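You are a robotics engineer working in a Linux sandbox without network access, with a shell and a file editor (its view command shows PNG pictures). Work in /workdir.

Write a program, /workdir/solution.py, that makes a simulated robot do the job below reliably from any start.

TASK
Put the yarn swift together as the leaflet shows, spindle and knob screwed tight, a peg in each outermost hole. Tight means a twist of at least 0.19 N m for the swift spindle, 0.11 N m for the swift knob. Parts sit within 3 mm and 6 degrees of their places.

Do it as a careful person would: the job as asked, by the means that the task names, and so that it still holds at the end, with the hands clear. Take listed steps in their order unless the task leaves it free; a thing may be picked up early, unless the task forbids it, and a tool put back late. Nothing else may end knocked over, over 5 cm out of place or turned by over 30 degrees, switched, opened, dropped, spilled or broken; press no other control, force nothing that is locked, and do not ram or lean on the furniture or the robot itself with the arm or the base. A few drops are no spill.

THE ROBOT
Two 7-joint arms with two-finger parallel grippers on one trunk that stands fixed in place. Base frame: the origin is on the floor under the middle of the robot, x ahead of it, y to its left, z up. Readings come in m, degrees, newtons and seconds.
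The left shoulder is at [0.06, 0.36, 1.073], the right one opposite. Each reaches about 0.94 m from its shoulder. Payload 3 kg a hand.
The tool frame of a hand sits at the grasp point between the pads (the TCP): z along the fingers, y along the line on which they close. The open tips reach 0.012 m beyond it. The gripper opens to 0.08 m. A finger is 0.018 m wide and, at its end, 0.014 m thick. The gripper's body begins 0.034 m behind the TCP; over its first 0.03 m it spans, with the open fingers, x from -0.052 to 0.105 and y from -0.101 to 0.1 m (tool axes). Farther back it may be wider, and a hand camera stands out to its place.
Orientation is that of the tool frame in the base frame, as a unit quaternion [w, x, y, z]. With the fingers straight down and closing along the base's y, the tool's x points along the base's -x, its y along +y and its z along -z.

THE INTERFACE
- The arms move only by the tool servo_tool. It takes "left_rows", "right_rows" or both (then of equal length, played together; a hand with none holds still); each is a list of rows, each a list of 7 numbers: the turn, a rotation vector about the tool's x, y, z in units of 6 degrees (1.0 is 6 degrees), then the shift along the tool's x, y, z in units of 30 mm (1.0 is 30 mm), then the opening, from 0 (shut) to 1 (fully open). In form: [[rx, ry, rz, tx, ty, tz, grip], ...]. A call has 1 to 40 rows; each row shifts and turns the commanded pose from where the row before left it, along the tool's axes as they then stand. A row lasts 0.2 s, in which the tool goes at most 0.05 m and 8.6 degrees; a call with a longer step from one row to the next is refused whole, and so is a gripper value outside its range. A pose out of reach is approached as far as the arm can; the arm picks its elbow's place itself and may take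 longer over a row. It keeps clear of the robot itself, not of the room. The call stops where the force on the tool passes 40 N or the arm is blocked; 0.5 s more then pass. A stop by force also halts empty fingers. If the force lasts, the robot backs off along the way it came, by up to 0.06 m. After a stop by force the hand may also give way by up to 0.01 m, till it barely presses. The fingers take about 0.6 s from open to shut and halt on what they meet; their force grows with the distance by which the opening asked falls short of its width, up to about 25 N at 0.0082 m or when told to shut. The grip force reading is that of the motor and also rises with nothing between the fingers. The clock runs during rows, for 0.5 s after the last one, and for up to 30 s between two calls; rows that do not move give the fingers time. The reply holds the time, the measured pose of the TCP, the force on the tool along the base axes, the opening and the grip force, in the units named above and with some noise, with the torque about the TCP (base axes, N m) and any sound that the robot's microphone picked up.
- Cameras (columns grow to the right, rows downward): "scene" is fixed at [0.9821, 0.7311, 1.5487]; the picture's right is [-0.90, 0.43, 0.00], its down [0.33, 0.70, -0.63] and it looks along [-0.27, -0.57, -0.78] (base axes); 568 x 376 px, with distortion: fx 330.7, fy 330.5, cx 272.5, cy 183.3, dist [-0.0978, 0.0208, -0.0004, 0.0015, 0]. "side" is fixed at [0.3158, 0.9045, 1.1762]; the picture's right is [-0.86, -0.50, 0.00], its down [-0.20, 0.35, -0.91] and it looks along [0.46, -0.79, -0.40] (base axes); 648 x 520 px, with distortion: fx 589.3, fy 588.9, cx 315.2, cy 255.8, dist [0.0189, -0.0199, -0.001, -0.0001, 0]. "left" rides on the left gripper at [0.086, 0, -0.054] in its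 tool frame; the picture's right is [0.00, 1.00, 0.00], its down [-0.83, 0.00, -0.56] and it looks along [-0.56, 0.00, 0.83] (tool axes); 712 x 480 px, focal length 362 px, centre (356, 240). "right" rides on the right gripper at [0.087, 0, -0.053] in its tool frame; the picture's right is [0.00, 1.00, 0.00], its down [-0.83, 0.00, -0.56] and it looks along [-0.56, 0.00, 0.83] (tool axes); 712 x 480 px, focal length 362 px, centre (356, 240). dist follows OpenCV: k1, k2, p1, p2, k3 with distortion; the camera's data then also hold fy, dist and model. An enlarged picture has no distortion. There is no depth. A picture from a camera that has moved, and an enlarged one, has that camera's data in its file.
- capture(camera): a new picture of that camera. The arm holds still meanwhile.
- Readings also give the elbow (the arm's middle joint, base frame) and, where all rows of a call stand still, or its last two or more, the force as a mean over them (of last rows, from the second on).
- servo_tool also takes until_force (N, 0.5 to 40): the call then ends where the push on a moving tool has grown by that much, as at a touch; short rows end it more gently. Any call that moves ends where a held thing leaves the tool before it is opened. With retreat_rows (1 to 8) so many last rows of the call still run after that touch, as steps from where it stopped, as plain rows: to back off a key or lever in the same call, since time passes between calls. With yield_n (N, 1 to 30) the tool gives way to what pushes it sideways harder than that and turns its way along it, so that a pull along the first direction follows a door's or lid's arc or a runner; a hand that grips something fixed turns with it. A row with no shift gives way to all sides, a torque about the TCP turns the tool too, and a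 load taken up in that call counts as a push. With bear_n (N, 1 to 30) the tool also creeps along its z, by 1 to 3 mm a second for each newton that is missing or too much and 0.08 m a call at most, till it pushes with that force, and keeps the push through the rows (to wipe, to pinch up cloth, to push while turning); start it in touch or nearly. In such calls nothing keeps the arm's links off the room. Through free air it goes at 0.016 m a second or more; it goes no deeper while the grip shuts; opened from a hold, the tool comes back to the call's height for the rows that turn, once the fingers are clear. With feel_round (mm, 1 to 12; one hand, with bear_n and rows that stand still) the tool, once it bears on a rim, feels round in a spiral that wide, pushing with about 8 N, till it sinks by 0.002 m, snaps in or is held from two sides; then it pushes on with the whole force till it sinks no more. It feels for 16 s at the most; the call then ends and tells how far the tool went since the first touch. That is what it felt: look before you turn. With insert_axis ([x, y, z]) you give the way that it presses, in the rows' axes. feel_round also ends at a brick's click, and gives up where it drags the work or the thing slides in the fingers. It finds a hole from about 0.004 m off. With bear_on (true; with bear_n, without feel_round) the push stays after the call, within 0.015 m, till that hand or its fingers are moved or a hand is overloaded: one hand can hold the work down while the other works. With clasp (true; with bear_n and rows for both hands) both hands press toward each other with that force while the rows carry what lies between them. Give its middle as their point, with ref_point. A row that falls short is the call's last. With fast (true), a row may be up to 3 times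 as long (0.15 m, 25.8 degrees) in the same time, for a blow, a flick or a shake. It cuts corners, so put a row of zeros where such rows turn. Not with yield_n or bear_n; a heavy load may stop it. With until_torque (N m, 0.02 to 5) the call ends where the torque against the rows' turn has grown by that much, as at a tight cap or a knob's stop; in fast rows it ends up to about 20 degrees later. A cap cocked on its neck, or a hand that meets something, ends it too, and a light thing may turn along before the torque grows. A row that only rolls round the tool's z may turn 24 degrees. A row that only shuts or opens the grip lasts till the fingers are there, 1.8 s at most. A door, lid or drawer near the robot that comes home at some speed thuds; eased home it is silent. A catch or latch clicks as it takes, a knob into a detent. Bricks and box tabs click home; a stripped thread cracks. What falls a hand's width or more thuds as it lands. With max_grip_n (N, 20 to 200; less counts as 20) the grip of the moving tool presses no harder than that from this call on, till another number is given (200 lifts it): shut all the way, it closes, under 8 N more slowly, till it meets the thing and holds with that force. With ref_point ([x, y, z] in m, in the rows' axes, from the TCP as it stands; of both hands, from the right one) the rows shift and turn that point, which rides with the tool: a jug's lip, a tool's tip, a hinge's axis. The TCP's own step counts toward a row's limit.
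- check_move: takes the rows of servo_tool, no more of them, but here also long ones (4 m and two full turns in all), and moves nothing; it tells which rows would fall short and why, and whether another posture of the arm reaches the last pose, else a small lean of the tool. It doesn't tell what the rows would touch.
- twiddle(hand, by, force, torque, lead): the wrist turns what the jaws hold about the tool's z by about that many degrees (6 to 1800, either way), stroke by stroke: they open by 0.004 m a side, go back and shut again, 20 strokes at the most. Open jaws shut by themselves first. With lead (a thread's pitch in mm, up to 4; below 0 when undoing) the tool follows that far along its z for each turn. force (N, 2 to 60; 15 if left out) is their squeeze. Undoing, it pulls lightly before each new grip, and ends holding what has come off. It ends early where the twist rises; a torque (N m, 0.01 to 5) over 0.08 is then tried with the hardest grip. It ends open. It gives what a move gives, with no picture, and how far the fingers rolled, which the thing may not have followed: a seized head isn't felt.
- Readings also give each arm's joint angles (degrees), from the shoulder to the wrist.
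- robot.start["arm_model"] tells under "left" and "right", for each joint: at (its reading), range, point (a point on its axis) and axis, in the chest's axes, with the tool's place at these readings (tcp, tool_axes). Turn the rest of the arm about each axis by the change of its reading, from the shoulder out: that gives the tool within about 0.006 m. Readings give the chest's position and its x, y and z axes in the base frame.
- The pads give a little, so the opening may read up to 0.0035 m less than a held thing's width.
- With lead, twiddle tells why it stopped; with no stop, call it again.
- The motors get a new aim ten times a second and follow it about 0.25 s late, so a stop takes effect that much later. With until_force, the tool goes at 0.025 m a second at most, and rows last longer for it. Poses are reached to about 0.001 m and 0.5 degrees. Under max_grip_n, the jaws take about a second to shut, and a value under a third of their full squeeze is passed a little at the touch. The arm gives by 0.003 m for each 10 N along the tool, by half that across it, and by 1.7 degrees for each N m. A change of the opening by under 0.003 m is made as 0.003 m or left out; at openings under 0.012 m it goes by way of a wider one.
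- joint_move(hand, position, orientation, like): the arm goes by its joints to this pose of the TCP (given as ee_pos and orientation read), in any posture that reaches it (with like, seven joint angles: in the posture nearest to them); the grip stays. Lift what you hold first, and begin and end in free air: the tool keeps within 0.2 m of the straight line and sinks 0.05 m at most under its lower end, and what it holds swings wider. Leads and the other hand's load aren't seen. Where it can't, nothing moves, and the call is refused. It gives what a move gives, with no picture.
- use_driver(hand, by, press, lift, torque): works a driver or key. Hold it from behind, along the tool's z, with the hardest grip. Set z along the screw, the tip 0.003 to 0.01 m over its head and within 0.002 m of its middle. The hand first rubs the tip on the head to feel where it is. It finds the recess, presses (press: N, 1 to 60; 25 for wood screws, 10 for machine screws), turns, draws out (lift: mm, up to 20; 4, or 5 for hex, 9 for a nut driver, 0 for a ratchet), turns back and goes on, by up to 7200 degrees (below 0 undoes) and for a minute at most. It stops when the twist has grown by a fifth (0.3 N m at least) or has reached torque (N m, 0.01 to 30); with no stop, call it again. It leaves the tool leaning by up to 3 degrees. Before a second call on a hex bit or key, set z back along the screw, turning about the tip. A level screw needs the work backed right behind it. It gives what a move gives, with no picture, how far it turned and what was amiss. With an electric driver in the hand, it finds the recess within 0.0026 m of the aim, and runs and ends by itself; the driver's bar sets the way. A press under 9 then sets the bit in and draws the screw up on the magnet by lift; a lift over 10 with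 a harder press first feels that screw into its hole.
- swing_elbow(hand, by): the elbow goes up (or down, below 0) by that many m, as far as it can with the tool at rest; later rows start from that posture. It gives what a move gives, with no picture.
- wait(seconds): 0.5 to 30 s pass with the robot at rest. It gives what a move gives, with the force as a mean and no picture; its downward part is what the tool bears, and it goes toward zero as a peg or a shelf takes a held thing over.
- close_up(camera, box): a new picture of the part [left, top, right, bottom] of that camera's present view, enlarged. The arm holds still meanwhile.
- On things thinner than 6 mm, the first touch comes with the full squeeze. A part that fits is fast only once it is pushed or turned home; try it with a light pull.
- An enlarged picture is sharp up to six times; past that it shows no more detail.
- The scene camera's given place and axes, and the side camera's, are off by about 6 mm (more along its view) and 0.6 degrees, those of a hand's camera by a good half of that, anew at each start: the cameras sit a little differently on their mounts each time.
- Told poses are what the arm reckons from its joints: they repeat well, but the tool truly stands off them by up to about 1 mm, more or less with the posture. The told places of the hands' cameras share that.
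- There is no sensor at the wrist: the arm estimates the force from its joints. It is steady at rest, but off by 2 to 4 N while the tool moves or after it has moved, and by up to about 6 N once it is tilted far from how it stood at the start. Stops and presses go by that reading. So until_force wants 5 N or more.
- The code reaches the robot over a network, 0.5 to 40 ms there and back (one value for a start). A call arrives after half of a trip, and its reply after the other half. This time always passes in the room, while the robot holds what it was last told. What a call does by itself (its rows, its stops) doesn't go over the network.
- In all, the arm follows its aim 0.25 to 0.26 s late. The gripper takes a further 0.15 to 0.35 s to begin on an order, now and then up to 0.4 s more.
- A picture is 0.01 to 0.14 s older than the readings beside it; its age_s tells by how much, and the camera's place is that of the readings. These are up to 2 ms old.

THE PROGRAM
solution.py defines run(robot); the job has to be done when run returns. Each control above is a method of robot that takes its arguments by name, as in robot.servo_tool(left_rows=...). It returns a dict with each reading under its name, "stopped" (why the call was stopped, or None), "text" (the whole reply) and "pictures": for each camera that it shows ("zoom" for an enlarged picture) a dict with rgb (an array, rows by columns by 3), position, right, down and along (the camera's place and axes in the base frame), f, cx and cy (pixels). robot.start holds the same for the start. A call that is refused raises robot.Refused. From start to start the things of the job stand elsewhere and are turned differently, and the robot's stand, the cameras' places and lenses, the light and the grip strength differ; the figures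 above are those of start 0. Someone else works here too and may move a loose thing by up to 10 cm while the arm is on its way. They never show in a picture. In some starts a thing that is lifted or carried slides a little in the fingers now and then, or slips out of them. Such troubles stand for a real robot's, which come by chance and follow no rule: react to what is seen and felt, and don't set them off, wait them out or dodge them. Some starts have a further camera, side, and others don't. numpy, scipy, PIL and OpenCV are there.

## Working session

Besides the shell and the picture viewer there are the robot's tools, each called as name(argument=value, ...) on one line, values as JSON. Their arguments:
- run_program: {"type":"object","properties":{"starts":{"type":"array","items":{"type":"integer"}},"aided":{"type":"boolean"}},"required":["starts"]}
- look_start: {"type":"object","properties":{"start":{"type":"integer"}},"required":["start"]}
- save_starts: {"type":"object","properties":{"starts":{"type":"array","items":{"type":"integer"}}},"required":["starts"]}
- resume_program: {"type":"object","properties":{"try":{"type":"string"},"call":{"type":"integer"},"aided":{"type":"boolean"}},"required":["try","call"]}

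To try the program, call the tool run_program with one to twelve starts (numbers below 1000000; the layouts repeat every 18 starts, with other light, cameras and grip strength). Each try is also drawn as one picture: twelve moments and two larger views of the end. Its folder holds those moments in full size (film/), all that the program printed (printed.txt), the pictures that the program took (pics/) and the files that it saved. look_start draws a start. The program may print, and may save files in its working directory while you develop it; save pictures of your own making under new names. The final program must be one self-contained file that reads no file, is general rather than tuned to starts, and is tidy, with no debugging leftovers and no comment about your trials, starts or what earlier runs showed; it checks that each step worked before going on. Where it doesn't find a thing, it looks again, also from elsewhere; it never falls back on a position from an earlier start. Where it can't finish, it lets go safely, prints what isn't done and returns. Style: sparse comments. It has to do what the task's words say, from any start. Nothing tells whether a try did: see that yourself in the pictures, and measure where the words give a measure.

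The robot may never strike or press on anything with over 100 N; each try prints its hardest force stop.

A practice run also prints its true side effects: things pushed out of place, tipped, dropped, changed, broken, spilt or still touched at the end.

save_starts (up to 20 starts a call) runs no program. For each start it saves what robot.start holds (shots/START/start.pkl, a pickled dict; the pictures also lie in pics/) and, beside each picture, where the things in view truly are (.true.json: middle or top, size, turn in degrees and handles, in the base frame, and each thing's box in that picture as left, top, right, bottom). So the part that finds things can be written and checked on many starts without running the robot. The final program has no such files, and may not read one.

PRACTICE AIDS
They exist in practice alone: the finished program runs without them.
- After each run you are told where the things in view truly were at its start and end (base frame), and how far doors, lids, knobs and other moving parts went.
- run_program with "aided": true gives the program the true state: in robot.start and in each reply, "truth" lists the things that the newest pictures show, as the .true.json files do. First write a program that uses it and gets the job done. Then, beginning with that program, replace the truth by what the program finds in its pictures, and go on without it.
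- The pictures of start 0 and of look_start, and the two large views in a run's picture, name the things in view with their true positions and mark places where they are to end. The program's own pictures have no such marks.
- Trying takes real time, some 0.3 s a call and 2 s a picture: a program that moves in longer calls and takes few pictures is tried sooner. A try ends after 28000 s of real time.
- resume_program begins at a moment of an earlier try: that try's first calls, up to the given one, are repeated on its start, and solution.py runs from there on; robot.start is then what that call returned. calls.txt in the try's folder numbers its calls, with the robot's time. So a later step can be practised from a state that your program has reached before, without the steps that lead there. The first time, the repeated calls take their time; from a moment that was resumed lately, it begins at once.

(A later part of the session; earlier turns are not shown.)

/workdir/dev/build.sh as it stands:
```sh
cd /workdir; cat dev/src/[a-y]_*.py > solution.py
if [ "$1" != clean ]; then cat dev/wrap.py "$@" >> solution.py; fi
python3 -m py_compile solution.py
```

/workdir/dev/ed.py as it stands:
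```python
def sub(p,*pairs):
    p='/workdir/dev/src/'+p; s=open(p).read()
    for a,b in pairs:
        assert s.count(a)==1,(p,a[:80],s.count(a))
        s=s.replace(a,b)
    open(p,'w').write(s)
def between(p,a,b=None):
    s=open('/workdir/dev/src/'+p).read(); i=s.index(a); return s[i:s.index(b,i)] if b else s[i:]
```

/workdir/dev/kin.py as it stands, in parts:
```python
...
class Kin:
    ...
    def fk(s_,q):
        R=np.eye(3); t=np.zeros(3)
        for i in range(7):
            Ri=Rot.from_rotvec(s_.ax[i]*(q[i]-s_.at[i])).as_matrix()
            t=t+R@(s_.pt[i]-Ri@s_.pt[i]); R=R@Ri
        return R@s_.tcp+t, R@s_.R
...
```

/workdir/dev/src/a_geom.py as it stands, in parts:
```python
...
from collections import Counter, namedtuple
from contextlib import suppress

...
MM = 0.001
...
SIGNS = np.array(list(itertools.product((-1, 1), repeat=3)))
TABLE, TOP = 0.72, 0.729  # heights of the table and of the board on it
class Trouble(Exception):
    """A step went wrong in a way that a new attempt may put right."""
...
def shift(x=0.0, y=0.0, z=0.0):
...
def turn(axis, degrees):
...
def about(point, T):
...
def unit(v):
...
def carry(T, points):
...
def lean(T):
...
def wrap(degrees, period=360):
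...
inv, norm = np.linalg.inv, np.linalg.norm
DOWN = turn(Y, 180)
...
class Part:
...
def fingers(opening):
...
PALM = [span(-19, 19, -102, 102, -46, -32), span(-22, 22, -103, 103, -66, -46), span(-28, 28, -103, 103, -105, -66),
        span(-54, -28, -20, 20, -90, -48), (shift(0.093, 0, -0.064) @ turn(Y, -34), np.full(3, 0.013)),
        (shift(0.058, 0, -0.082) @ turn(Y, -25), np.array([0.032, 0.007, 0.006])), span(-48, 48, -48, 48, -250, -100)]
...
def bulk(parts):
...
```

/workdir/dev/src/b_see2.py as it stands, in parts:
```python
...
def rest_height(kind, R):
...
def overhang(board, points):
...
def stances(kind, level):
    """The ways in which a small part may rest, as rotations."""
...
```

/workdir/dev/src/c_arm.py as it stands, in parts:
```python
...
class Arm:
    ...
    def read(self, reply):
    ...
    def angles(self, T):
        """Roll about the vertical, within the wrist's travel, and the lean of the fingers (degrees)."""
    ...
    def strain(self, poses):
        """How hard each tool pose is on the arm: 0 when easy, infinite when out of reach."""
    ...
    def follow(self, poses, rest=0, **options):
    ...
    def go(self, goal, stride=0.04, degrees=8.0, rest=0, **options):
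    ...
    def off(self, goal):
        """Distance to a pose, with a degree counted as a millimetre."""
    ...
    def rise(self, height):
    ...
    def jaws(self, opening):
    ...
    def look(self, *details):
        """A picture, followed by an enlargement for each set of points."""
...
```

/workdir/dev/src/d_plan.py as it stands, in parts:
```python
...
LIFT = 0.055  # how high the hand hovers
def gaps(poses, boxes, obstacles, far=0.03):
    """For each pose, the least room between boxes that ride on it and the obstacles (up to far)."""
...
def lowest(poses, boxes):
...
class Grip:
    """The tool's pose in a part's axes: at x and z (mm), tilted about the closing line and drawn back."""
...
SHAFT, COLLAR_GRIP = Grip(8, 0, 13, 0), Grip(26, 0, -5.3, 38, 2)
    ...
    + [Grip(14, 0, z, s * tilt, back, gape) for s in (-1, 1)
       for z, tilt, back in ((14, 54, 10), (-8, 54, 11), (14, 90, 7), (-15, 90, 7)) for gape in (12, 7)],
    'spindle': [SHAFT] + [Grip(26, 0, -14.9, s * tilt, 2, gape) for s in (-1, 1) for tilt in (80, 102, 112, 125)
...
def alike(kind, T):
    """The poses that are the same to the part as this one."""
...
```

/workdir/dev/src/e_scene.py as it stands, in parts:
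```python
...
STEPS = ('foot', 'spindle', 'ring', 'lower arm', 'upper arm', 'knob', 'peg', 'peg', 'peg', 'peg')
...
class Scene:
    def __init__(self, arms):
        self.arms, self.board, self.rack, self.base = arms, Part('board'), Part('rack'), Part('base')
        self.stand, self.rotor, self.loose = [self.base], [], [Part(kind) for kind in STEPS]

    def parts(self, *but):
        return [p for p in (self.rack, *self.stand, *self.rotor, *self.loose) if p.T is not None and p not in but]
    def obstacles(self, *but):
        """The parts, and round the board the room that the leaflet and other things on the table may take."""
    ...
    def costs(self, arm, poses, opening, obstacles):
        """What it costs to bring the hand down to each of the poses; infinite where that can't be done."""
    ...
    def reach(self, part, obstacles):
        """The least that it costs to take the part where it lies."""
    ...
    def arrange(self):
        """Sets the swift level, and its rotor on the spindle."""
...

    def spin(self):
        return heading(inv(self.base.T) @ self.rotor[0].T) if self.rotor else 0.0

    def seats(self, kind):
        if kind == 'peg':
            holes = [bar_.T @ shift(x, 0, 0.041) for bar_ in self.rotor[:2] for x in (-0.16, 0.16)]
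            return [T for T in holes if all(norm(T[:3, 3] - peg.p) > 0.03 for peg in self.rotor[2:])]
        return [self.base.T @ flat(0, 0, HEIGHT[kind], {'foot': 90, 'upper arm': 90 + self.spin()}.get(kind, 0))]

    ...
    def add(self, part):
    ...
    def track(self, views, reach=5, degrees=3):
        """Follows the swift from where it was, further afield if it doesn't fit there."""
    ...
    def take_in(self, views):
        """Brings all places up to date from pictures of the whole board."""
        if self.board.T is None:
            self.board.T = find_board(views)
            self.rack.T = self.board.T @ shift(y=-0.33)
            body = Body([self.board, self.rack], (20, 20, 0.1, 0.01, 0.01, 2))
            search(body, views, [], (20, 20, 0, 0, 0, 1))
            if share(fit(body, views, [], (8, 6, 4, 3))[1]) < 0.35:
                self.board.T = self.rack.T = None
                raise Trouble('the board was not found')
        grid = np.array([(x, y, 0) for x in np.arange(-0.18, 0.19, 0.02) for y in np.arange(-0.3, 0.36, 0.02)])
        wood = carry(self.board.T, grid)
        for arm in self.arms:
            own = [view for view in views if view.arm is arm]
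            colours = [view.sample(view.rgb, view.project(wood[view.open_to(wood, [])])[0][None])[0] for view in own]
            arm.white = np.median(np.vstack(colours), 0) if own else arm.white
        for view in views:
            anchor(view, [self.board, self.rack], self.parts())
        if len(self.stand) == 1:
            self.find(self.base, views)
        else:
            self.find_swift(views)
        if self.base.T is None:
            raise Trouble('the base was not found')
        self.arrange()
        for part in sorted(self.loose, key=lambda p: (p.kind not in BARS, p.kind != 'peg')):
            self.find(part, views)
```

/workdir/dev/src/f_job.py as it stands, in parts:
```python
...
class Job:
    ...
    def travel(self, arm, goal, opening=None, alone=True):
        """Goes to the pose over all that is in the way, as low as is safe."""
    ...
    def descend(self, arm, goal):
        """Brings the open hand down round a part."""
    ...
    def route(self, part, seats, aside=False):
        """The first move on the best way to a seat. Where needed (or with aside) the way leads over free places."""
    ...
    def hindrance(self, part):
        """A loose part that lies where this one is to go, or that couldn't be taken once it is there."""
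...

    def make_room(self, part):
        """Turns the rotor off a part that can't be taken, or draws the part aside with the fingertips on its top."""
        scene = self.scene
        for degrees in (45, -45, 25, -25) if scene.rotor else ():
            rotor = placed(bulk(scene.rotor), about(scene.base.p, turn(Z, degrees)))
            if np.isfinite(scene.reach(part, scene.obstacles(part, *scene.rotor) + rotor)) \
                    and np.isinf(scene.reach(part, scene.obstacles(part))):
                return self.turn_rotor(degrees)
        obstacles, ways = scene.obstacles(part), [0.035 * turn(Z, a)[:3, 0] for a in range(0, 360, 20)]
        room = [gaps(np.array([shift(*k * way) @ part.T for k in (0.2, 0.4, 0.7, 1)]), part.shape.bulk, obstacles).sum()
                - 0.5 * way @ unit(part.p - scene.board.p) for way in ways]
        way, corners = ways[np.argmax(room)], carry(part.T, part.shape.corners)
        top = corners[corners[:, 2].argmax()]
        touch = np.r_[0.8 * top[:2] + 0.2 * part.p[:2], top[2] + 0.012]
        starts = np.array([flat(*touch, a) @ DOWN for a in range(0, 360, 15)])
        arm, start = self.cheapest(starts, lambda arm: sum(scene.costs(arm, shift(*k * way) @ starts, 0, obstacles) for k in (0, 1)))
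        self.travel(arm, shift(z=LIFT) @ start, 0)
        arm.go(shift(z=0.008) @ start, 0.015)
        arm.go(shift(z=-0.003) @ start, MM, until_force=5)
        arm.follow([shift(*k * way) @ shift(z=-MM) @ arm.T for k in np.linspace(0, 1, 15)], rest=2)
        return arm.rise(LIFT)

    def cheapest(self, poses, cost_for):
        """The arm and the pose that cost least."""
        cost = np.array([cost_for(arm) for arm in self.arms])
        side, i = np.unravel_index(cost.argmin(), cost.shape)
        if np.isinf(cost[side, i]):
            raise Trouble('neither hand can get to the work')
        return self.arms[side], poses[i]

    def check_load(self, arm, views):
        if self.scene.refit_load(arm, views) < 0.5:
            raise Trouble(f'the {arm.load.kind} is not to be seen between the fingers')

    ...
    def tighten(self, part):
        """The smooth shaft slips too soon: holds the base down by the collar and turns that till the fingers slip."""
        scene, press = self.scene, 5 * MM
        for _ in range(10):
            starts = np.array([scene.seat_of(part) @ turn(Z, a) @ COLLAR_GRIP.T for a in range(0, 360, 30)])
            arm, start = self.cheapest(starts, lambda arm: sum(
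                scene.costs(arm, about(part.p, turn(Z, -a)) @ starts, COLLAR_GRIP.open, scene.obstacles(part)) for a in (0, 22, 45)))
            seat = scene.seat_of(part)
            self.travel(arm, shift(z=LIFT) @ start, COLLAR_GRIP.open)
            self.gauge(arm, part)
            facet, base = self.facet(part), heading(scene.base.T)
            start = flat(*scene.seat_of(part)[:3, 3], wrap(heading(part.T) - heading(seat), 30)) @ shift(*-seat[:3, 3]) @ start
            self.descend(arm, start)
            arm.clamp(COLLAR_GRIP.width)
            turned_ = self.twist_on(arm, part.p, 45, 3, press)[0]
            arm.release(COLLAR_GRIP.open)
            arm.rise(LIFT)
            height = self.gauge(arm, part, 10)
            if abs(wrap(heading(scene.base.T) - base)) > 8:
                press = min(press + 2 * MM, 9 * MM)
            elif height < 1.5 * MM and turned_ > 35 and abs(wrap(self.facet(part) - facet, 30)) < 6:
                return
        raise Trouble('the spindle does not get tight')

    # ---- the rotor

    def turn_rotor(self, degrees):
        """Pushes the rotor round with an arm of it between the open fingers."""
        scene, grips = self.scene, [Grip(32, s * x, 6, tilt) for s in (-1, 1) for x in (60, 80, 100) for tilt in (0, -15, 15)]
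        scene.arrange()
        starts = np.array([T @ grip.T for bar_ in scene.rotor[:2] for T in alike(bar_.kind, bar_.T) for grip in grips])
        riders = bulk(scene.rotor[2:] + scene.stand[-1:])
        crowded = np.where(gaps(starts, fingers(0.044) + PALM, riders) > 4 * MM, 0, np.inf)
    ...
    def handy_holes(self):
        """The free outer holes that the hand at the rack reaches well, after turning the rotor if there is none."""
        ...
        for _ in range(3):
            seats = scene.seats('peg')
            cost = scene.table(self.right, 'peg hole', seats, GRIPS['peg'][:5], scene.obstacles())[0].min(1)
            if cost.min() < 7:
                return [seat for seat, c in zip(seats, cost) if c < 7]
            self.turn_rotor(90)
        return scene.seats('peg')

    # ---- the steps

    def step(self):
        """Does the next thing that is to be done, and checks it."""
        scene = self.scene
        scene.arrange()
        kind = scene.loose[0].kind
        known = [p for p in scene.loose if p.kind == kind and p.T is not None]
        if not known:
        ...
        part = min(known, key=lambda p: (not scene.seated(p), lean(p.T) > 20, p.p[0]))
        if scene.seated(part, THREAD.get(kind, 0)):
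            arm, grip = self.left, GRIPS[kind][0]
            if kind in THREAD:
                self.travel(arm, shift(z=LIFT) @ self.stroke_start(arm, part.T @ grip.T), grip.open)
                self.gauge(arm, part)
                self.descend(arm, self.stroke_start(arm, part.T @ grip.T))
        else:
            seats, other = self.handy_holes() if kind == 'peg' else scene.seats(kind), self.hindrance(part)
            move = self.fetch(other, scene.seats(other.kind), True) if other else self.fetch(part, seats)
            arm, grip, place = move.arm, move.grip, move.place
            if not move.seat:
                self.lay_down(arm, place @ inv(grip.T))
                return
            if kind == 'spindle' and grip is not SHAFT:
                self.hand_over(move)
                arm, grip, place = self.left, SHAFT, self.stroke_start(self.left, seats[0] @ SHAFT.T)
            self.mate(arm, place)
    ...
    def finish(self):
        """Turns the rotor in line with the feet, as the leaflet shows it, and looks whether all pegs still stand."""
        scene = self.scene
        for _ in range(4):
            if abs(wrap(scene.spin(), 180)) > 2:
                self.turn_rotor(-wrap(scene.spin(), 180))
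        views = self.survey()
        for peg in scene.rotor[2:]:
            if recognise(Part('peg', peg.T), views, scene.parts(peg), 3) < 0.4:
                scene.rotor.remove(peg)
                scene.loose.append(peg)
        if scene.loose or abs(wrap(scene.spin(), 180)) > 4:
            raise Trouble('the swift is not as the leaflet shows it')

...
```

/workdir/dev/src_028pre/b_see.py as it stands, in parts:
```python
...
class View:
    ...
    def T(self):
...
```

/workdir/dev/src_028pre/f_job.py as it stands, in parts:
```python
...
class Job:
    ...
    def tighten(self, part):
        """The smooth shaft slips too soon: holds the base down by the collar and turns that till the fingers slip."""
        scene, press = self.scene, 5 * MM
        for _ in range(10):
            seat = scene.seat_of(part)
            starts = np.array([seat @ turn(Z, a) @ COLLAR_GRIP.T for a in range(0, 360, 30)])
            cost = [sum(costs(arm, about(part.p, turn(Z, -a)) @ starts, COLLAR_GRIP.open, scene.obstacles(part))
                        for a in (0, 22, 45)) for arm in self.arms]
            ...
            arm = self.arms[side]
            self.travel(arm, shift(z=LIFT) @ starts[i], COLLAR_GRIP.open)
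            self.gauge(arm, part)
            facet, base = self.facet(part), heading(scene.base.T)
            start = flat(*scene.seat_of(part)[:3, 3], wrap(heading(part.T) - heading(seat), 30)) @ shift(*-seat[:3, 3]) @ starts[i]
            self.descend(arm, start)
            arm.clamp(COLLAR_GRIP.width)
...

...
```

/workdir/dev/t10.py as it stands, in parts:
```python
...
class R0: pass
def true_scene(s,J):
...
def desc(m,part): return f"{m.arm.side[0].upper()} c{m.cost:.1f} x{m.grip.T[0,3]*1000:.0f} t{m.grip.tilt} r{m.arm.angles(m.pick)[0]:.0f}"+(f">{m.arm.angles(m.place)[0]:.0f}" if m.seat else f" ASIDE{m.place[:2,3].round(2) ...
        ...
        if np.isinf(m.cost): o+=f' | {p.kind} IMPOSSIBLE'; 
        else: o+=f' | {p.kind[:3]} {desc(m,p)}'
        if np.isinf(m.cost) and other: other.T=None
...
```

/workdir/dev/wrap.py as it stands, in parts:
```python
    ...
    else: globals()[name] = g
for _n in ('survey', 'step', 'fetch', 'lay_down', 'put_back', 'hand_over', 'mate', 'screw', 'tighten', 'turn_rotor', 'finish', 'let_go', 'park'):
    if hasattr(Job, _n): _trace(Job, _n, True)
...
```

```bash
cd /workdir; cat > dev/t34.py <<'E'
import sys; args=sys.argv[1:]; sys.argv=sys.argv[:1]
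exec(open('/workdir/dev/t10.py').read())
# parts lying at random: can they be routed?
kind=args[0]; rng=np.random.default_rng(int(args[1])); N=int(args[2])
for k in range(N):
    s=int(rng.integers(18)); r=R0(); r.start=pickle.load(open(f'shots/{s}/start.pkl','rb')); J=Job(r); sc=true_scene(s,J)
    while sc.loose[0].kind!=kind: p=sc.loose[0]; p.T=sc.seats(p.kind)[0]; sc.add(p)
    part=sc.loose[0]; a=part.p.copy(); S=stances(kind,0)
    while True:
        R=S[rng.integers(len(S))] if rng.random()<0.7 else S[0]
        if 5<lean(R)<45: continue
        R=turn(Z,rng.uniform(0,360))@R; xy=a[:2]+rng.random()*(sc.base.p[:2]-a[:2])+rng.normal(0,0.05,2)
        part.T=shift(*xy,rest_height(kind,R))@R; oh=overhang(sc.board,carry(part.T,part.shape.corners))
        if oh.min()>0: part.T=shift(z=-0.009)@part.T
        elif overhang(sc.board,part.p)>0: continue
        if xy[0]>0.55 and gaps(part.T[None],part.shape.bulk,sc.obstacles(part))[0]>0: break
    def tr(d):
        for p in sc.rotor: p.T=about(sc.base.p,turn(Z,d))@p.T
    J.turn_rotor=tr; o=f'{s} {part.p.round(3)} lean{lean(part.T):.0f} az{np.degrees(np.arctan2(part.T[1,2],part.T[0,2])):.0f} gap{gaps(part.T[None],part.shape.bulk,sc.obstacles(part),0.1)[0]*1000:.0f}:'; t0=time.time()
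    for n in range(4):
        m=J.route(part,J.handy_holes() if kind=='peg' else sc.seats(kind))
        if np.isinf(m.cost): o+=f' IMPOSSIBLE reach {sc.reach(part,sc.obstacles(part)):.1f}'; break
        o+=' | '+desc(m,part)
        if m.seat: break
        part.T=m.place@inv(m.grip.T)
    print(o,'%.0fs'%(time.time()-t0),flush=True)
E
python3 dev/t34.py peg 1 14 > /tmp/a.txt & python3 dev/t34.py peg 2 14 > /tmp/b.txt; wait; cat /tmp/a.txt /tmp/b.txt
```

```text
8 [0.743 0.021 0.738] lean87 az147 gap3: IMPOSSIBLE reach inf 2s
9 [ 0.743 -0.06   0.738] lean87 az-151 gap45: IMPOSSIBLE reach inf 2s
5 [ 0.832 -0.047  0.738] lean87 az49 gap58: IMPOSSIBLE reach inf 1s
8 [ 0.727 -0.014  0.738] lean87 az97 gap5: IMPOSSIBLE reach inf 2s
11 [ 0.734 -0.069  0.738] lean87 az151 gap42: IMPOSSIBLE reach inf 2s
9 [ 0.608 -0.03   0.738] lean87 az-131 gap71: | L c8.9 x-8 t-54 r-131>-70 0s
13 [ 0.764 -0.026  0.738] lean87 az-125 gap25: IMPOSSIBLE reach inf 2s
6 [ 0.684 -0.058  0.738] lean87 az123 gap44: IMPOSSIBLE reach inf 3s
1 [ 0.701 -0.034  0.738] lean87 az101 gap38: | L c20.9 x7 t90 r-79 ASIDE[ 0.67 -0.08] | L c8.8 x8 t54 r-0>-70 3s
13 [0.683 0.091 0.738] lean87 az-163 gap8: IMPOSSIBLE reach inf 2s
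8 [ 0.849 -0.064  0.738] lean87 az131 gap41: IMPOSSIBLE reach inf 2s
15 [0.696 0.018 0.738] lean87 az-112 gap35: | L c9.9 x-9 t-54 r-112>-70 0s
5 [0.698 0.073 0.738] lean87 az-75 gap17: IMPOSSIBLE reach inf 2s
17 [ 0.797 -0.003  0.738] lean87 az-92 gap17: IMPOSSIBLE reach inf 1s
15 [ 0.791 -0.024  0.738] lean87 az23 gap46: IMPOSSIBLE reach inf 2s
17 [0.76  0.017 0.738] lean87 az32 gap3: IMPOSSIBLE reach inf 2s
12 [ 0.641 -0.093  0.738] lean87 az33 gap21: | R c11.8 x-9 t-54 r33>0 0s
8 [0.697 0.051 0.738] lean87 az119 gap20: IMPOSSIBLE reach inf 2s
13 [ 0.739 -0.107  0.738] lean87 az147 gap6: IMPOSSIBLE reach inf 2s
14 [0.692 0.036 0.738] lean87 az-143 gap5: | R c8.9 x8 t54 r37>-70 0s
9 [ 0.797 -0.069  0.738] lean87 az47 gap37: IMPOSSIBLE reach inf 2s
9 [ 0.759 -0.069  0.738] lean87 az43 gap36: IMPOSSIBLE reach inf 3s
6 [ 0.677 -0.045  0.738] lean87 az168 gap44: | L c8.8 x8 t54 r-12>-70 1s
11 [ 0.68  -0.095  0.738] lean87 az76 gap3: | L c11.8 x-9 t-54 r76>-70 0s
0 [ 0.673 -0.08   0.738] lean87 az121 gap21: | R c19.4 x7 t90 r-59 ASIDE[ 0.67 -0.08] | L c8.8 x8 t54 r-0>-70 3s
9 [ 0.7   -0.008  0.738] lean87 az-63 gap37: IMPOSSIBLE reach inf 2s
8 [0.695 0.069 0.738] lean87 az-139 gap4: IMPOSSIBLE reach inf 2s
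3 [ 0.758 -0.043  0.738] lean87 az96 gap35: IMPOSSIBLE reach inf 2s
```

```bash
cd /workdir; cat > /tmp/e3.py <<'E'
exec(open('/workdir/dev/ed.py').read())
sub('a_geom.py',("from contextlib import suppress","from contextlib import contextmanager, suppress"))
sub('e_scene.py',("    def spin(self):",'''    def displace(self, degrees, slide):
        """Turns the rotor, and slides the whole swift along y."""
        spun = about(self.base.p, turn(Z, degrees))
        for part in self.stand + self.rotor:
            part.T = shift(y=slide) @ (spun @ part.T if part in self.rotor else part.T)

    @contextmanager
    def suppose(self, degrees=0, slide=0.0):
        self.displace(degrees, slide)
        yield
        self.displace(-degrees, -slide)

    def spin(self):'''),
 ("""        self.stand, self.rotor, self.loose = [self.base], [], [Part(kind) for kind in STEPS]
""","""        self.stand, self.rotor, self.loose = [self.base], [], [Part(kind) for kind in STEPS]
        self.home = None  # where the base first lay
"""),
 ("""            raise Trouble('the base was not found')
        self.arrange()
""","""            raise Trouble('the base was not found')
        self.home = self.base.p if self.home is None else self.home
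        self.arrange()
"""))
sub('f_job.py',
 (between('f_job.py','    def make_room(','        obstacles, ways = scene'),'''    def make_room(self, part):
        """Gets the swift out of the way of a part that can't be taken, or else draws the part aside."""
        scene, options = self.scene, [(np.inf, 0, 0)]
        slides = [(0, s * d) for s in (-1, 1) for d in (0.04, 0.09, 0.14, 0.19)]
        for degrees, slide in [(a, 0) for a in (22, -22, 45, -45) if scene.rotor] + slides:
            swift = scene.stand + scene.rotor
            way = np.array([shift(y=k * slide) for k in (0.2, 0.4, 0.6, 0.8, 1)])
            if not slide or gaps(way, bulk(swift), bulk(scene.parts(*swift))).min() > 2 * MM:
                with scene.suppose(degrees, slide):
                    options.append((scene.reach(part, scene.obstacles(part)) + 30 * abs(slide), degrees, slide))
        if min(options)[0] < scene.reach(part, scene.obstacles(part)):
            self.shove(*min(options)[1:])
        else:
            self.drag(part)

    def drag(self, part):
        """Draws the part into the open with the fingertips on its top."""
        scene = self.scene
'''),
 ("        return arm.rise(LIFT)\n","        arm.rise(LIFT)\n"),
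 (between('f_job.py','    # ---- the rotor','    # ---- the steps'),'''    # ---- moving the swift

    def shove(self, degrees, slide=0.0):
        """Pushes the rotor round, or slides the whole swift along y, with one of its bars between the fingers."""
        scene = self.scene
        scene.arrange()
        bars, moving = scene.rotor[:2] or scene.stand[:2], scene.rotor + scene.stand * bool(slide)
        width = np.ptp(bars[0].shape.corners[:, 1])
        grips = [Grip(width / MM, s * x, 6, tilt) for s in (-1, 1) for x in (60, 80, 100) for tilt in (0, -15, 15)]
        starts, opening = np.array([T @ grip.T for b in bars for T in alike(b.kind, b.T) for grip in grips]), grips[0].open
        crowded = np.where(gaps(starts, fingers(opening) + PALM, scene.obstacles(*bars)) > 4 * MM, 0, np.inf)

        def way(angle):
            steps = np.linspace(0, 1, int(abs(angle) / 3 + abs(slide) / 0.006) + 2)
            return [shift(y=k * slide) @ about(scene.base.p, turn(Z, k * angle)) for k in steps]

        arm, start = self.cheapest(starts, lambda arm: crowded + sum(
            scene.costs(arm, T @ starts, opening, scene.obstacles(*moving)) for T in way(degrees)[::5] + way(degrees)[-1:]))
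        held, aim = inv(bars[0].T) @ start, scene.spin() + degrees
        self.travel(arm, shift(z=LIFT) @ start, opening)
        scene.track(arm.look())
        start = bars[0].T @ held
        self.descend(arm, start)
        arm.jaws(0 if slide else width + 3 * MM)
        arm.follow([T @ start for T in way(0 if slide else wrap(aim - scene.spin()))])
        scene.displace(wrap(arm.angles(arm.T)[0] - arm.angles(start)[0]), (arm.T - start)[1, 3] * bool(slide))
        arm.jaws(opening)
        arm.rise(LIFT)
        scene.track(arm.look(), 8, 8)
        scene.arrange()

    def offer_hole(self, peg):
        """Turns the rotor by quarters while that brings a free hole into much easier reach."""
        for _ in range(2):
            options = []
            for degrees in (0, -90, 90, -180, 180):
                with self.scene.suppose(degrees):
                    options.append((self.route(peg, self.scene.seats('peg')).cost + abs(degrees) / 18, abs(degrees), degrees))
                if options[0][0] < 7:
                    break
            if not min(options)[2]:
                break
            self.shove(np.clip(min(options)[2], -90, 90))

'''),
 ("            seats, other = self.handy_holes() if kind == 'peg' else scene.seats(kind), self.hindrance(part)\n",
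  "            if kind == 'peg':\n                self.offer_hole(part)\n            seats, other = scene.seats(kind), self.hindrance(part)\n"),
 ("""        \"\"\"Turns the rotor in line with the feet, as the leaflet shows it, and looks whether all pegs still stand.\"\"\"
        scene = self.scene
""","""        \"\"\"Turns the rotor in line with the feet, as the leaflet shows it, and looks whether all pegs still stand.\"\"\"
        scene = self.scene
        if abs(scene.home[1] - scene.base.p[1]) > 0.035:
            self.shove(0, scene.home[1] - scene.base.p[1])
"""),
 ("self.turn_rotor(-wrap(scene.spin(), 180))","self.shove(-wrap(scene.spin(), 180))"))
E
python3 /tmp/e3.py; sed -i "s/'turn_rotor', 'finish'/'shove', 'drag', 'make_room', 'finish'/" dev/wrap.py; sh dev/build.sh
python3 - <<'E'
import re
p='/workdir/dev/t10.py'; s=open(p).read()
s=s.replace("""        def tr(d):
            global o; o+=' SPIN'
            for p in sc.rotor: p.T=about(sc.base.p,turn(Z,d))@p.T
        J.turn_rotor=tr
        seats=J.handy_holes() if kind=='peg' else sc.seats(kind)
""","""        def tr(d,sl=0):
            global o; o+=f' SPIN{d}'; sc.displace(d,sl)
        J.shove=tr
        if kind=='peg': J.offer_hole(part)
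        seats=sc.seats(kind)
""").replace("""else: o+=f' | {p.kind[:3]} {desc(m,p)}'""","""else: o+=f' | {p.kind[:3]} {desc(m,p)}'+(f'{m.place[:2,3].round(2)}' if kind=='peg' else '')""")
open(p,'w').write(s)
p='/workdir/dev/t34.py'; s=open(p).read()
s=s[:s.index("    def tr(d):")]+'''    def tr(d,sl=0):
        global o; o+=f' SHOVE({d},{sl})'; sc.displace(d,sl)
    def dr(p):
        global o; o+=' DRAG'; raise Trouble()
    J.shove=tr; J.drag=dr; o=f'{s} {part.p.round(3)} lean{lean(part.T):.0f} az{np.degrees(np.arctan2(part.T[1,2],part.T[0,2])):.0f} gap{gaps(part.T[None],part.shape.bulk,sc.obstacles(part),0.1)[0]*1000:.0f}:'; t0=time.time()
    try:
        for n in range(5):
            if kind=='peg': J.offer_hole(part)
            m=J.route(part,sc.seats(kind))
            if np.isinf(m.cost): o+=f' reach {sc.reach(part,sc.obstacles(part)):.1f}'; J.make_room(part); continue
            o+=' | '+desc(m,part)
            if m.seat: break
            part.T=m.place@inv(m.grip.T)
    except Trouble: pass
    print(o,'%.0fs'%(time.time()-t0),flush=True)
'''
s=s.replace("    part=sc.loose[0]; a=","    while kind=='peg' and len(sc.loose)>1: p=sc.loose[rng.integers(len(sc.loose))]; H=sc.seats('peg'); p.T=H[rng.integers(len(H))]; sc.add(p)\n    part=sc.loose[0]; a=")
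open(p,'w').write(s)
E
python3 dev/t10.py 0 7 15 | sed 's/^[^p]*upp[^|]*//; s/.*kno[^|]*//'; python3 dev/t34.py peg 1 12 > /tmp/a.txt & python3 dev/t34.py peg 2 12 > /tmp/b.txt; wait; cat /tmp/a.txt /tmp/b.txt
```

```text
| peg R c2.1 x0 t0 r0>0[0.76 0.01] | peg R c2.1 x0 t0 r0>70[0.6  0.17] SPIN-90 | peg R c2.2 x0 t0 r-0>0[0.76 0.01] SPIN-90 | peg R c3.2 x0 t-25 r0>0[0.76 0.01] 11s
| peg R c2.1 x0 t0 r0>0[0.76 0.01] | peg R c2.1 x0 t0 r0>70[0.6  0.17] SPIN-90 | peg R c2.2 x0 t0 r-0>0[0.76 0.01] SPIN-90 | peg R c3.2 x0 t-25 r0>0[0.76 0.01] 11s
| peg R c2.3 x0 t0 r0>70[0.59 0.22] | peg R c2.3 x0 t-12 r0>0[0.76 0.06] SPIN-90 | peg R c2.3 x0 t-12 r0>0[0.76 0.06] SPIN-90 | peg R c3.3 x0 t-25 r15>0[0.76 0.06] 9s
8 [ 0.747 -0.077  0.738] lean87 az134 gap29: | R c18.7 x7 t90 r-46 ASIDE[ 0.67 -0.08] | L c8.9 x8 t54 r-0>-160 14s
13 [ 0.863 -0.019  0.738] lean87 az90 gap78: reach inf DRAG 14s
4 [ 0.919 -0.047  0.738] lean87 az-116 gap29: reach inf DRAG 15s
2 [ 0.646 -0.089  0.738] lean87 az-96 gap6: SHOVE(90,0) | R c8.9 x8 t54 r84>-70 12s
14 [ 0.642 -0.03   0.738] lean87 az-131 gap64: | L c8.9 x-8 t-54 r-131>-70 5s
13 [ 0.806 -0.045  0.738] lean87 az74 gap42: SHOVE(-90,0) | R c22.0 x-7 t-90 r74 ASIDE[ 0.59 -0.04] | L c8.9 x-8 t-54 r45>0 19s
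10 [ 0.812 -0.076  0.738] lean87 az132 gap30: reach inf SHOVE(45,0) | L c10.3 x8 t54 r-48>115 11s
2 [ 0.751 -0.016  0.738] lean87 az-117 gap12: reach inf SHOVE(22,0) | R c10.5 x9 t54 r63>182 16s
3 [ 0.66  -0.11   0.738] lean87 az145 gap3: | L c8.9 x8 t54 r-35>-70 4s
16 [ 0.902 -0.085  0.738] lean87 az114 gap15: reach inf DRAG 12s
14 [ 0.857 -0.028  0.738] lean87 az141 gap47: reach inf SHOVE(0,0.14) | L c10.3 x8 t54 r-39>-70 16s
9 [ 0.84  -0.065  0.738] lean87 az-58 gap33: reach inf DRAG 8s
15 [ 0.842 -0.036  0.738] lean87 az-68 gap10: reach inf DRAG 11s
3 [0.826 0.017 0.738] lean87 az-58 gap23: reach inf DRAG 16s
6 [0.876 0.046 0.738] lean87 az-81 gap58: reach inf DRAG 15s
9 [0.805 0.084 0.738] lean87 az-59 gap3: reach inf DRAG 12s
1 [ 0.803 -0.092  0.738] lean87 az-83 gap3: SHOVE(90,0) | R c9.1 x8 t54 r97>-70 9s
6 [0.81  0.086 0.738] lean87 az-83 gap17: reach inf SHOVE(0,0.19) | L c19.9 x-7 t-90 r-83 ASIDE[0.59 0.08] | L c9.0 x-8 t-54 r-45>-20 22s
17 [ 0.759 -0.092  0.738] lean87 az-98 gap3: SHOVE(90,0) | R c8.9 x8 t54 r82>-70 9s
10 [ 0.688 -0.058  0.738] lean87 az135 gap50: reach inf SHOVE(22,0) | L c9.3 x9 t54 r-45>-138 11s
6 [ 0.699 -0.102  0.738] lean87 az164 gap23: | R c8.9 x8 t54 r-16>160 2s
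14 [0.813 0.024 0.738] lean87 az-65 gap15: reach inf DRAG 12s
15 [ 0.65  -0.023  0.738] lean87 az10 gap55: SHOVE(-90,0) | R c13.4 x-9 t-54 r10>0 15s
15 [ 0.75  -0.048  0.738] lean87 az-56 gap1: | R c10.0 x-9 t-54 r-56>0 7s
```

```bash
cd /workdir; cat > /tmp/e4.py <<'E'
exec(open('/workdir/dev/ed.py').read())
sub('d_plan.py',("((14, 54, 10), (-8, 54, 11), (14, 90, 7), (-15, 90, 7)) for gape in (12, 7)]","((14, 54, 10), (-8, 54, 11), (14, 72, 7.5), (14, 90, 7), (-15, 90, 7), (14, 105, 7.5), (14, 120, 10))\n       for gape in (12, 7)]"))
sub('f_job.py',("            self.drag(part)\n","            self.rake(part)\n"),
 ("or else draws the part aside.","or else pushes the part aside."),
 (between('f_job.py','    def drag(','    def cheapest('),'''    def rake(self, part):
        """Pushes the part's thick end toward the open and toward the robot, with the fingers shut."""
        scene, corners, starts, pushes, merits = self.scene, carry(part.T, part.shape.corners), [], [], []
        obstacles = scene.obstacles(part) + bulk([scene.board] * int(overhang(scene.board, part.p) > 0))
        low, high = corners[:, 2].min(), corners[:, 2].max()
        aim = 0.7 * corners[corners[:, 2] > high - MM].mean(0) + 0.3 * part.p
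        hands = np.array([turn(Z, a) @ turn(Y, tilt) @ DOWN for a in range(0, 360, 30) for tilt in (0, -20, 20, -38, 38)])
        tips_ = np.array([carry(T, SIGNS[1::2] * (0.009, 0.014, 0.012)).mean(0)[:2] for T in hands])
        for way in (turn(Z, a)[:3, 0] for a in range(0, 360, 20)):
            room = gaps(np.array([shift(*d * way) @ part.T for d in (0.006, 0.015, 0.03, 0.045)]), part.shape.bulk, obstacles)
            merit = 100 * room.sum() + 5 * way @ unit(scene.board.p - (0.08, 0, 0) - part.p)
            for back, z in itertools.product((0.03, 0.045), (low + 4 * MM, high - 4.5 * MM)):
                for T, tip, under in zip(hands, tips_, lowest(hands, fingers(0))):
                    starts.append(shift(*aim[:2] - back * way[:2] - tip, z - under) @ T)
                    pushes.append(shift(*(back + 0.025) * way))
                    merits.append(merit - 200 * (z - low))
        starts, pushes = np.array(starts), np.array(pushes)
        arm, i = self.cheapest(lambda arm: scene.costs(arm, starts, 0, scene.obstacles()) - merits
                               + scene.costs(arm, pushes @ starts, 0, scene.obstacles(part)))
        self.travel(arm, shift(z=LIFT) @ starts[i], 0)
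        self.descend(arm, starts[i])
        arm.go(pushes[i] @ starts[i], 0.004, until_force=10)
        arm.rise(LIFT)

'''),
 (between('f_job.py','    def cheapest(','    def check_load('),'''    def cheapest(self, costs_for):
        """The arm that has the least of all costs, and the index of that cost."""
        cost = np.array([costs_for(arm) for arm in self.arms])
        side, i = np.unravel_index(cost.argmin(), cost.shape)
        if np.isinf(cost[side, i]):
            raise Trouble('neither hand can get to the work')
        return self.arms[side], i

'''),
 ("            arm, start = self.cheapest(starts, lambda arm: sum(","            arm, i = self.cheapest(lambda arm: sum("),
 ("            self.travel(arm, shift(z=LIFT) @ start, COLLAR_GRIP.open)","            self.travel(arm, shift(z=LIFT) @ starts[i], COLLAR_GRIP.open)"),
 ("@ shift(*-seat[:3, 3]) @ start\n","@ shift(*-seat[:3, 3]) @ starts[i]\n"),
 ("        arm, start = self.cheapest(starts, lambda arm: crowded + sum(","        arm, i = self.cheapest(lambda arm: crowded + sum("),
 ("""        held, aim = inv(bars[0].T) @ start, scene.spin() + degrees
        self.travel(arm, shift(z=LIFT) @ start, opening)""","""        held, aim = inv(bars[0].T) @ starts[i], scene.spin() + degrees
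        self.travel(arm, shift(z=LIFT) @ starts[i], opening)"""),
 ("        tips_ = np.array([carry(T, SIGNS[1::2] * (0.009, 0.014, 0.012)).mean(0)[:2] for T in hands])\n",""),
 ("for T, tip, under in zip(hands, tips_, lowest(hands, fingers(0))):","for T, under in zip(hands, lowest(hands, fingers(0))):"),
 ("starts.append(shift(*aim[:2] - back * way[:2] - tip, z - under) @ T)","starts.append(shift(*(aim - back * way - 0.008 * T[:3, 2])[:2], z - under) @ T)"))
E
python3 /tmp/e4.py; sed -i "s/'drag'/'rake'/" dev/wrap.py; sh dev/build.sh
python3 - <<'E'
p='/workdir/dev/t34.py'; s=open(p).read()
s=s.replace("""    def dr(p):
        global o; o+=' DRAG'; raise Trouble()
    J.shove=tr; J.drag=dr;""","""    def go(arm):
        def f(goal,*a,**k):
            global o; way=unit((goal-START[0])[:3,3]); o+=f' RAKE {arm.side[0]} dir{np.degrees(np.arctan2(way[1],way[0])):.0f} tilt{180-lean(goal):.0f} z{(lowest(goal[None],fingers(0))[0]-TOP)*1000:.0f}'
            part.T=shift(*0.035*way)@part.T
        return f
    START=[0]; J.travel=lambda *a,**k:None; J.descend=lambda arm,T:START.__setitem__(0,T)
    for arm in J.arms: arm.go=go(arm); arm.rise=lambda h:None
    J.shove=tr;""").replace("except Trouble: pass","except Trouble as e: o+=' !'+str(e)").replace("range(5)","range(7)")
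open(p,'w').write(s)
E
python3 dev/t34.py peg 1 12 > /tmp/a.txt & python3 dev/t34.py peg 2 12 > /tmp/b.txt; wait; cat /tmp/a.txt /tmp/b.txt
```

```text
8 [ 0.747 -0.077  0.738] lean87 az134 gap29: | R c18.7 x7 t90 r-46 ASIDE[ 0.67 -0.08] | L c8.9 x8 t54 r-0>-160 25s
13 [ 0.863 -0.019  0.738] lean87 az90 gap78: reach inf !neither hand can get to the work 24s
4 [ 0.919 -0.047  0.738] lean87 az-116 gap29: reach inf !neither hand can get to the work 20s
2 [ 0.646 -0.089  0.738] lean87 az-96 gap6: SHOVE(90,0) | R c8.9 x8 t54 r84>-70 19s
14 [ 0.642 -0.03   0.738] lean87 az-131 gap64: | L c8.9 x-8 t-54 r-131>-70 7s
13 [ 0.806 -0.045  0.738] lean87 az74 gap42: SHOVE(-90,0) | R c22.0 x-7 t-90 r74 ASIDE[ 0.59 -0.04] | L c8.9 x-8 t-54 r45>0 47s
10 [ 0.812 -0.076  0.738] lean87 az132 gap30: reach inf SHOVE(-22,0) SHOVE(-90,0) | R c9.3 x-8 t-54 r132>-2 52s
2 [ 0.751 -0.016  0.738] lean87 az-117 gap12: reach inf SHOVE(22,0) | R c10.5 x9 t54 r63>182 31s
3 [ 0.66  -0.11   0.738] lean87 az145 gap3: | L c8.9 x8 t54 r-35>-70 6s
16 [ 0.902 -0.085  0.738] lean87 az114 gap15: reach inf !neither hand can get to the work 17s
14 [ 0.857 -0.028  0.738] lean87 az141 gap47: reach inf SHOVE(0,0.14) | L c10.3 x8 t54 r-39>-70 27s
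9 [ 0.84  -0.065  0.738] lean87 az-58 gap33: reach inf RAKE r dir100 tilt20 z16 reach inf RAKE r dir100 tilt20 z16 reach inf SHOVE(0,0.14) | L c21.6 x-9 t-120 r-58 ASIDE[ 0.66 -0.04] | R c8.8 x-8 t-54 r-45>0 90s
15 [ 0.842 -0.036  0.738] lean87 az-68 gap10: reach inf RAKE r dir100 tilt20 z16 reach inf !neither hand can get to the work 43s
3 [0.826 0.017 0.738] lean87 az-58 gap23: reach inf SHOVE(0,0.19) | L c21.1 x-9 t-120 r-58 ASIDE[ 0.66 -0.04] | R c8.8 x-8 t-54 r-45>70 51s
6 [0.876 0.046 0.738] lean87 az-81 gap58: reach inf !neither hand can get to the work 23s
9 [0.805 0.084 0.738] lean87 az-59 gap3: reach inf !neither hand can get to the work 30s
1 [ 0.803 -0.092  0.738] lean87 az-83 gap3: SHOVE(90,0) | R c9.1 x8 t54 r97>-70 23s
6 [0.81  0.086 0.738] lean87 az-83 gap17: reach inf SHOVE(0,0.19) | L c19.8 x-7 t-105 r-83 ASIDE[0.61 0.06] | L c9.0 x-8 t-54 r-45>-20 45s
17 [ 0.759 -0.092  0.738] lean87 az-98 gap3: SHOVE(90,0) | R c8.9 x8 t54 r82>-70 14s
10 [ 0.688 -0.058  0.738] lean87 az135 gap50: reach inf SHOVE(22,0) | L c9.3 x9 t54 r-45>-138 18s
6 [ 0.699 -0.102  0.738] lean87 az164 gap23: | R c8.9 x8 t54 r-16>160 4s
14 [0.813 0.024 0.738] lean87 az-65 gap15: reach inf SHOVE(0,0.19) SHOVE(-90,0) | L c20.8 x-9 t-120 r-65 ASIDE[ 0.66 -0.04] | R c8.8 x-8 t-54 r-45>20 69s
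15 [ 0.65  -0.023  0.738] lean87 az10 gap55: SHOVE(-90,0) | R c13.4 x-9 t-54 r10>0 23s
15 [ 0.75  -0.048  0.738] lean87 az-56 gap1: | R c10.0 x-9 t-54 r-56>0 12s
```

```bash
cd /workdir; cat > /tmp/e5.py <<'E'
exec(open('/workdir/dev/ed.py').read())
sub('f_job.py',(between('f_job.py','    def make_room(','    def rake('),'''    def make_room(self, part):
        """Gets the swift out of the way of a part that can't be taken, or else pushes the part aside."""
        scene, swift, options = self.scene, self.scene.stand + self.scene.rotor, []
        slides = [(0, s * d) for s in (-1, 1) for d in (0, 0.04, 0.09, 0.14, 0.19)]
        for degrees, slide in slides + [(a, 0) for a in (22, -22, 45, -45) if scene.rotor]:
            way = np.array([shift(y=k * slide) for k in (0.2, 0.4, 0.6, 0.8, 1)])
            if not slide or gaps(way, bulk(swift), bulk(scene.parts(*swift))).min() > 2 * MM \\
                    and abs(scene.base.p[1] + slide - scene.board.p[1]) < 0.21:
                with scene.suppose(degrees, slide):
                    crowding = 60 - 200 * gaps(part.T[None], part.shape.bulk, bulk(swift), 0.15)[0]
                    cost = min(scene.reach(part, scene.obstacles(part)), crowding)
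                    options.append((cost + 30 * abs(slide) + 5 * bool(degrees or slide), degrees, slide))
        if any(min(options)[1:]):
            self.shove(*min(options)[1:])
        else:
            self.rake(part)

'''),("for tilt in (0, -20, 20, -38, 38)])","for tilt in (0, -22, 22, -45, 45)])"))
E
python3 /tmp/e5.py; sh dev/build.sh; python3 dev/t34.py peg 1 12 > /tmp/a.txt & python3 dev/t34.py peg 2 12 > /tmp/b.txt; wait; cat /tmp/a.txt /tmp/b.txt | grep "reach"
```

```text
13 [ 0.863 -0.019  0.738] lean87 az90 gap78: reach inf SHOVE(0,0.19) reach inf RAKE r dir120 tilt45 z16 reach inf SHOVE(-45,0) reach inf RAKE l dir140 tilt45 z16 | L c10.6 x-8 t-54 r90>25 79s
4 [ 0.919 -0.047  0.738] lean87 az-116 gap29: reach inf !neither hand can get to the work 26s
10 [ 0.812 -0.076  0.738] lean87 az132 gap30: reach inf SHOVE(-22,0) SHOVE(-90,0) | R c9.3 x-8 t-54 r132>-2 48s
2 [ 0.751 -0.016  0.738] lean87 az-117 gap12: reach inf SHOVE(22,0) | R c10.5 x9 t54 r63>182 29s
16 [ 0.902 -0.085  0.738] lean87 az114 gap15: reach inf SHOVE(0,0.09) reach inf RAKE r dir-60 tilt45 z16 reach inf !neither hand can get to the work 46s
14 [ 0.857 -0.028  0.738] lean87 az141 gap47: reach inf SHOVE(0,0.14) | L c10.3 x8 t54 r-39>-70 21s
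9 [ 0.84  -0.065  0.738] lean87 az-58 gap33: reach inf SHOVE(0,0.14) reach inf RAKE r dir120 tilt22 z16 | L c24.1 x-9 t-120 r-58 ASIDE[ 0.66 -0.04] | R c8.8 x-8 t-54 r-45>0 70s
15 [ 0.842 -0.036  0.738] lean87 az-68 gap10: reach inf SHOVE(0,0.14) reach inf RAKE r dir100 tilt22 z16 reach inf RAKE r dir100 tilt45 z4 SHOVE(-90,0) | L c21.6 x-9 t-120 r-68 ASIDE[0.6  0.11] | R c8.9 x-8 t-54 r-90>20 99s
3 [0.826 0.017 0.738] lean87 az-58 gap23: reach inf SHOVE(0,0.19) | L c21.1 x-9 t-120 r-58 ASIDE[ 0.66 -0.04] | R c8.8 x-8 t-54 r-45>70 53s
6 [0.876 0.046 0.738] lean87 az-81 gap58: reach inf SHOVE(0,0.04) reach inf !neither hand can get to the work 37s
9 [0.805 0.084 0.738] lean87 az-59 gap3: reach inf !neither hand can get to the work 26s
6 [0.81  0.086 0.738] lean87 az-83 gap17: reach inf SHOVE(0,0.19) | L c19.8 x-7 t-105 r-83 ASIDE[0.61 0.06] | L c9.0 x-8 t-54 r-45>-20 40s
10 [ 0.688 -0.058  0.738] lean87 az135 gap50: reach inf SHOVE(22,0) | L c9.3 x9 t54 r-45>-138 17s
14 [0.813 0.024 0.738] lean87 az-65 gap15: reach inf SHOVE(0,0.19) SHOVE(-90,0) | L c20.8 x-9 t-120 r-65 ASIDE[ 0.66 -0.04] | R c8.8 x-8 t-54 r-45>20 55s
```

```bash
cd /workdir; cat > dev/t35.py <<'E'
exec(open('/workdir/dev/off.py').read())
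class R0: pass
r=R0(); r.start=pickle.load(open('shots/0/start.pkl','rb')); J=Job(r)
print(np.degrees(J.right.limits).round(0).tolist())
xs=np.arange(0.7,1.0,0.01)
for y in(-0.25,-0.1,0,0.1,0.17):
    o=f'y{y}:'
    for tilt in(0,22,33,45,55):
        b=0
        for arm in J.arms:
            for az in(-30,-15,0,15,30):
                for flip in(0,180):
                    P=np.array([shift(x,y,0.745)@turn(Z,az)@turn(Y,-tilt)@DOWN@turn(Z,flip) for x in xs]); ok=np.isfinite(arm.strain(P))
                    if ok.any(): b=max(b,xs[ok].max())
        o+=f' t{tilt} {b:.2f}'
    print(o)
E
python3 dev/t35.py
```

```text
[[-164.0, 164.0], [-99.0, 99.0], [-164.0, 164.0], [6.0, 174.0], [-164.0, 164.0], [-33.0, 179.0], [-209.0, 119.0]]
y-0.25: t0 0.84 t22 0.91 t33 0.92 t45 0.93 t55 0.93
y-0.1: t0 0.81 t22 0.87 t33 0.89 t45 0.90 t55 0.90
y0: t0 0.77 t22 0.83 t33 0.85 t45 0.86 t55 0.86
y0.1: t0 0.81 t22 0.87 t33 0.89 t45 0.90 t55 0.90
y0.17: t0 0.83 t22 0.89 t33 0.91 t45 0.92 t55 0.92
```

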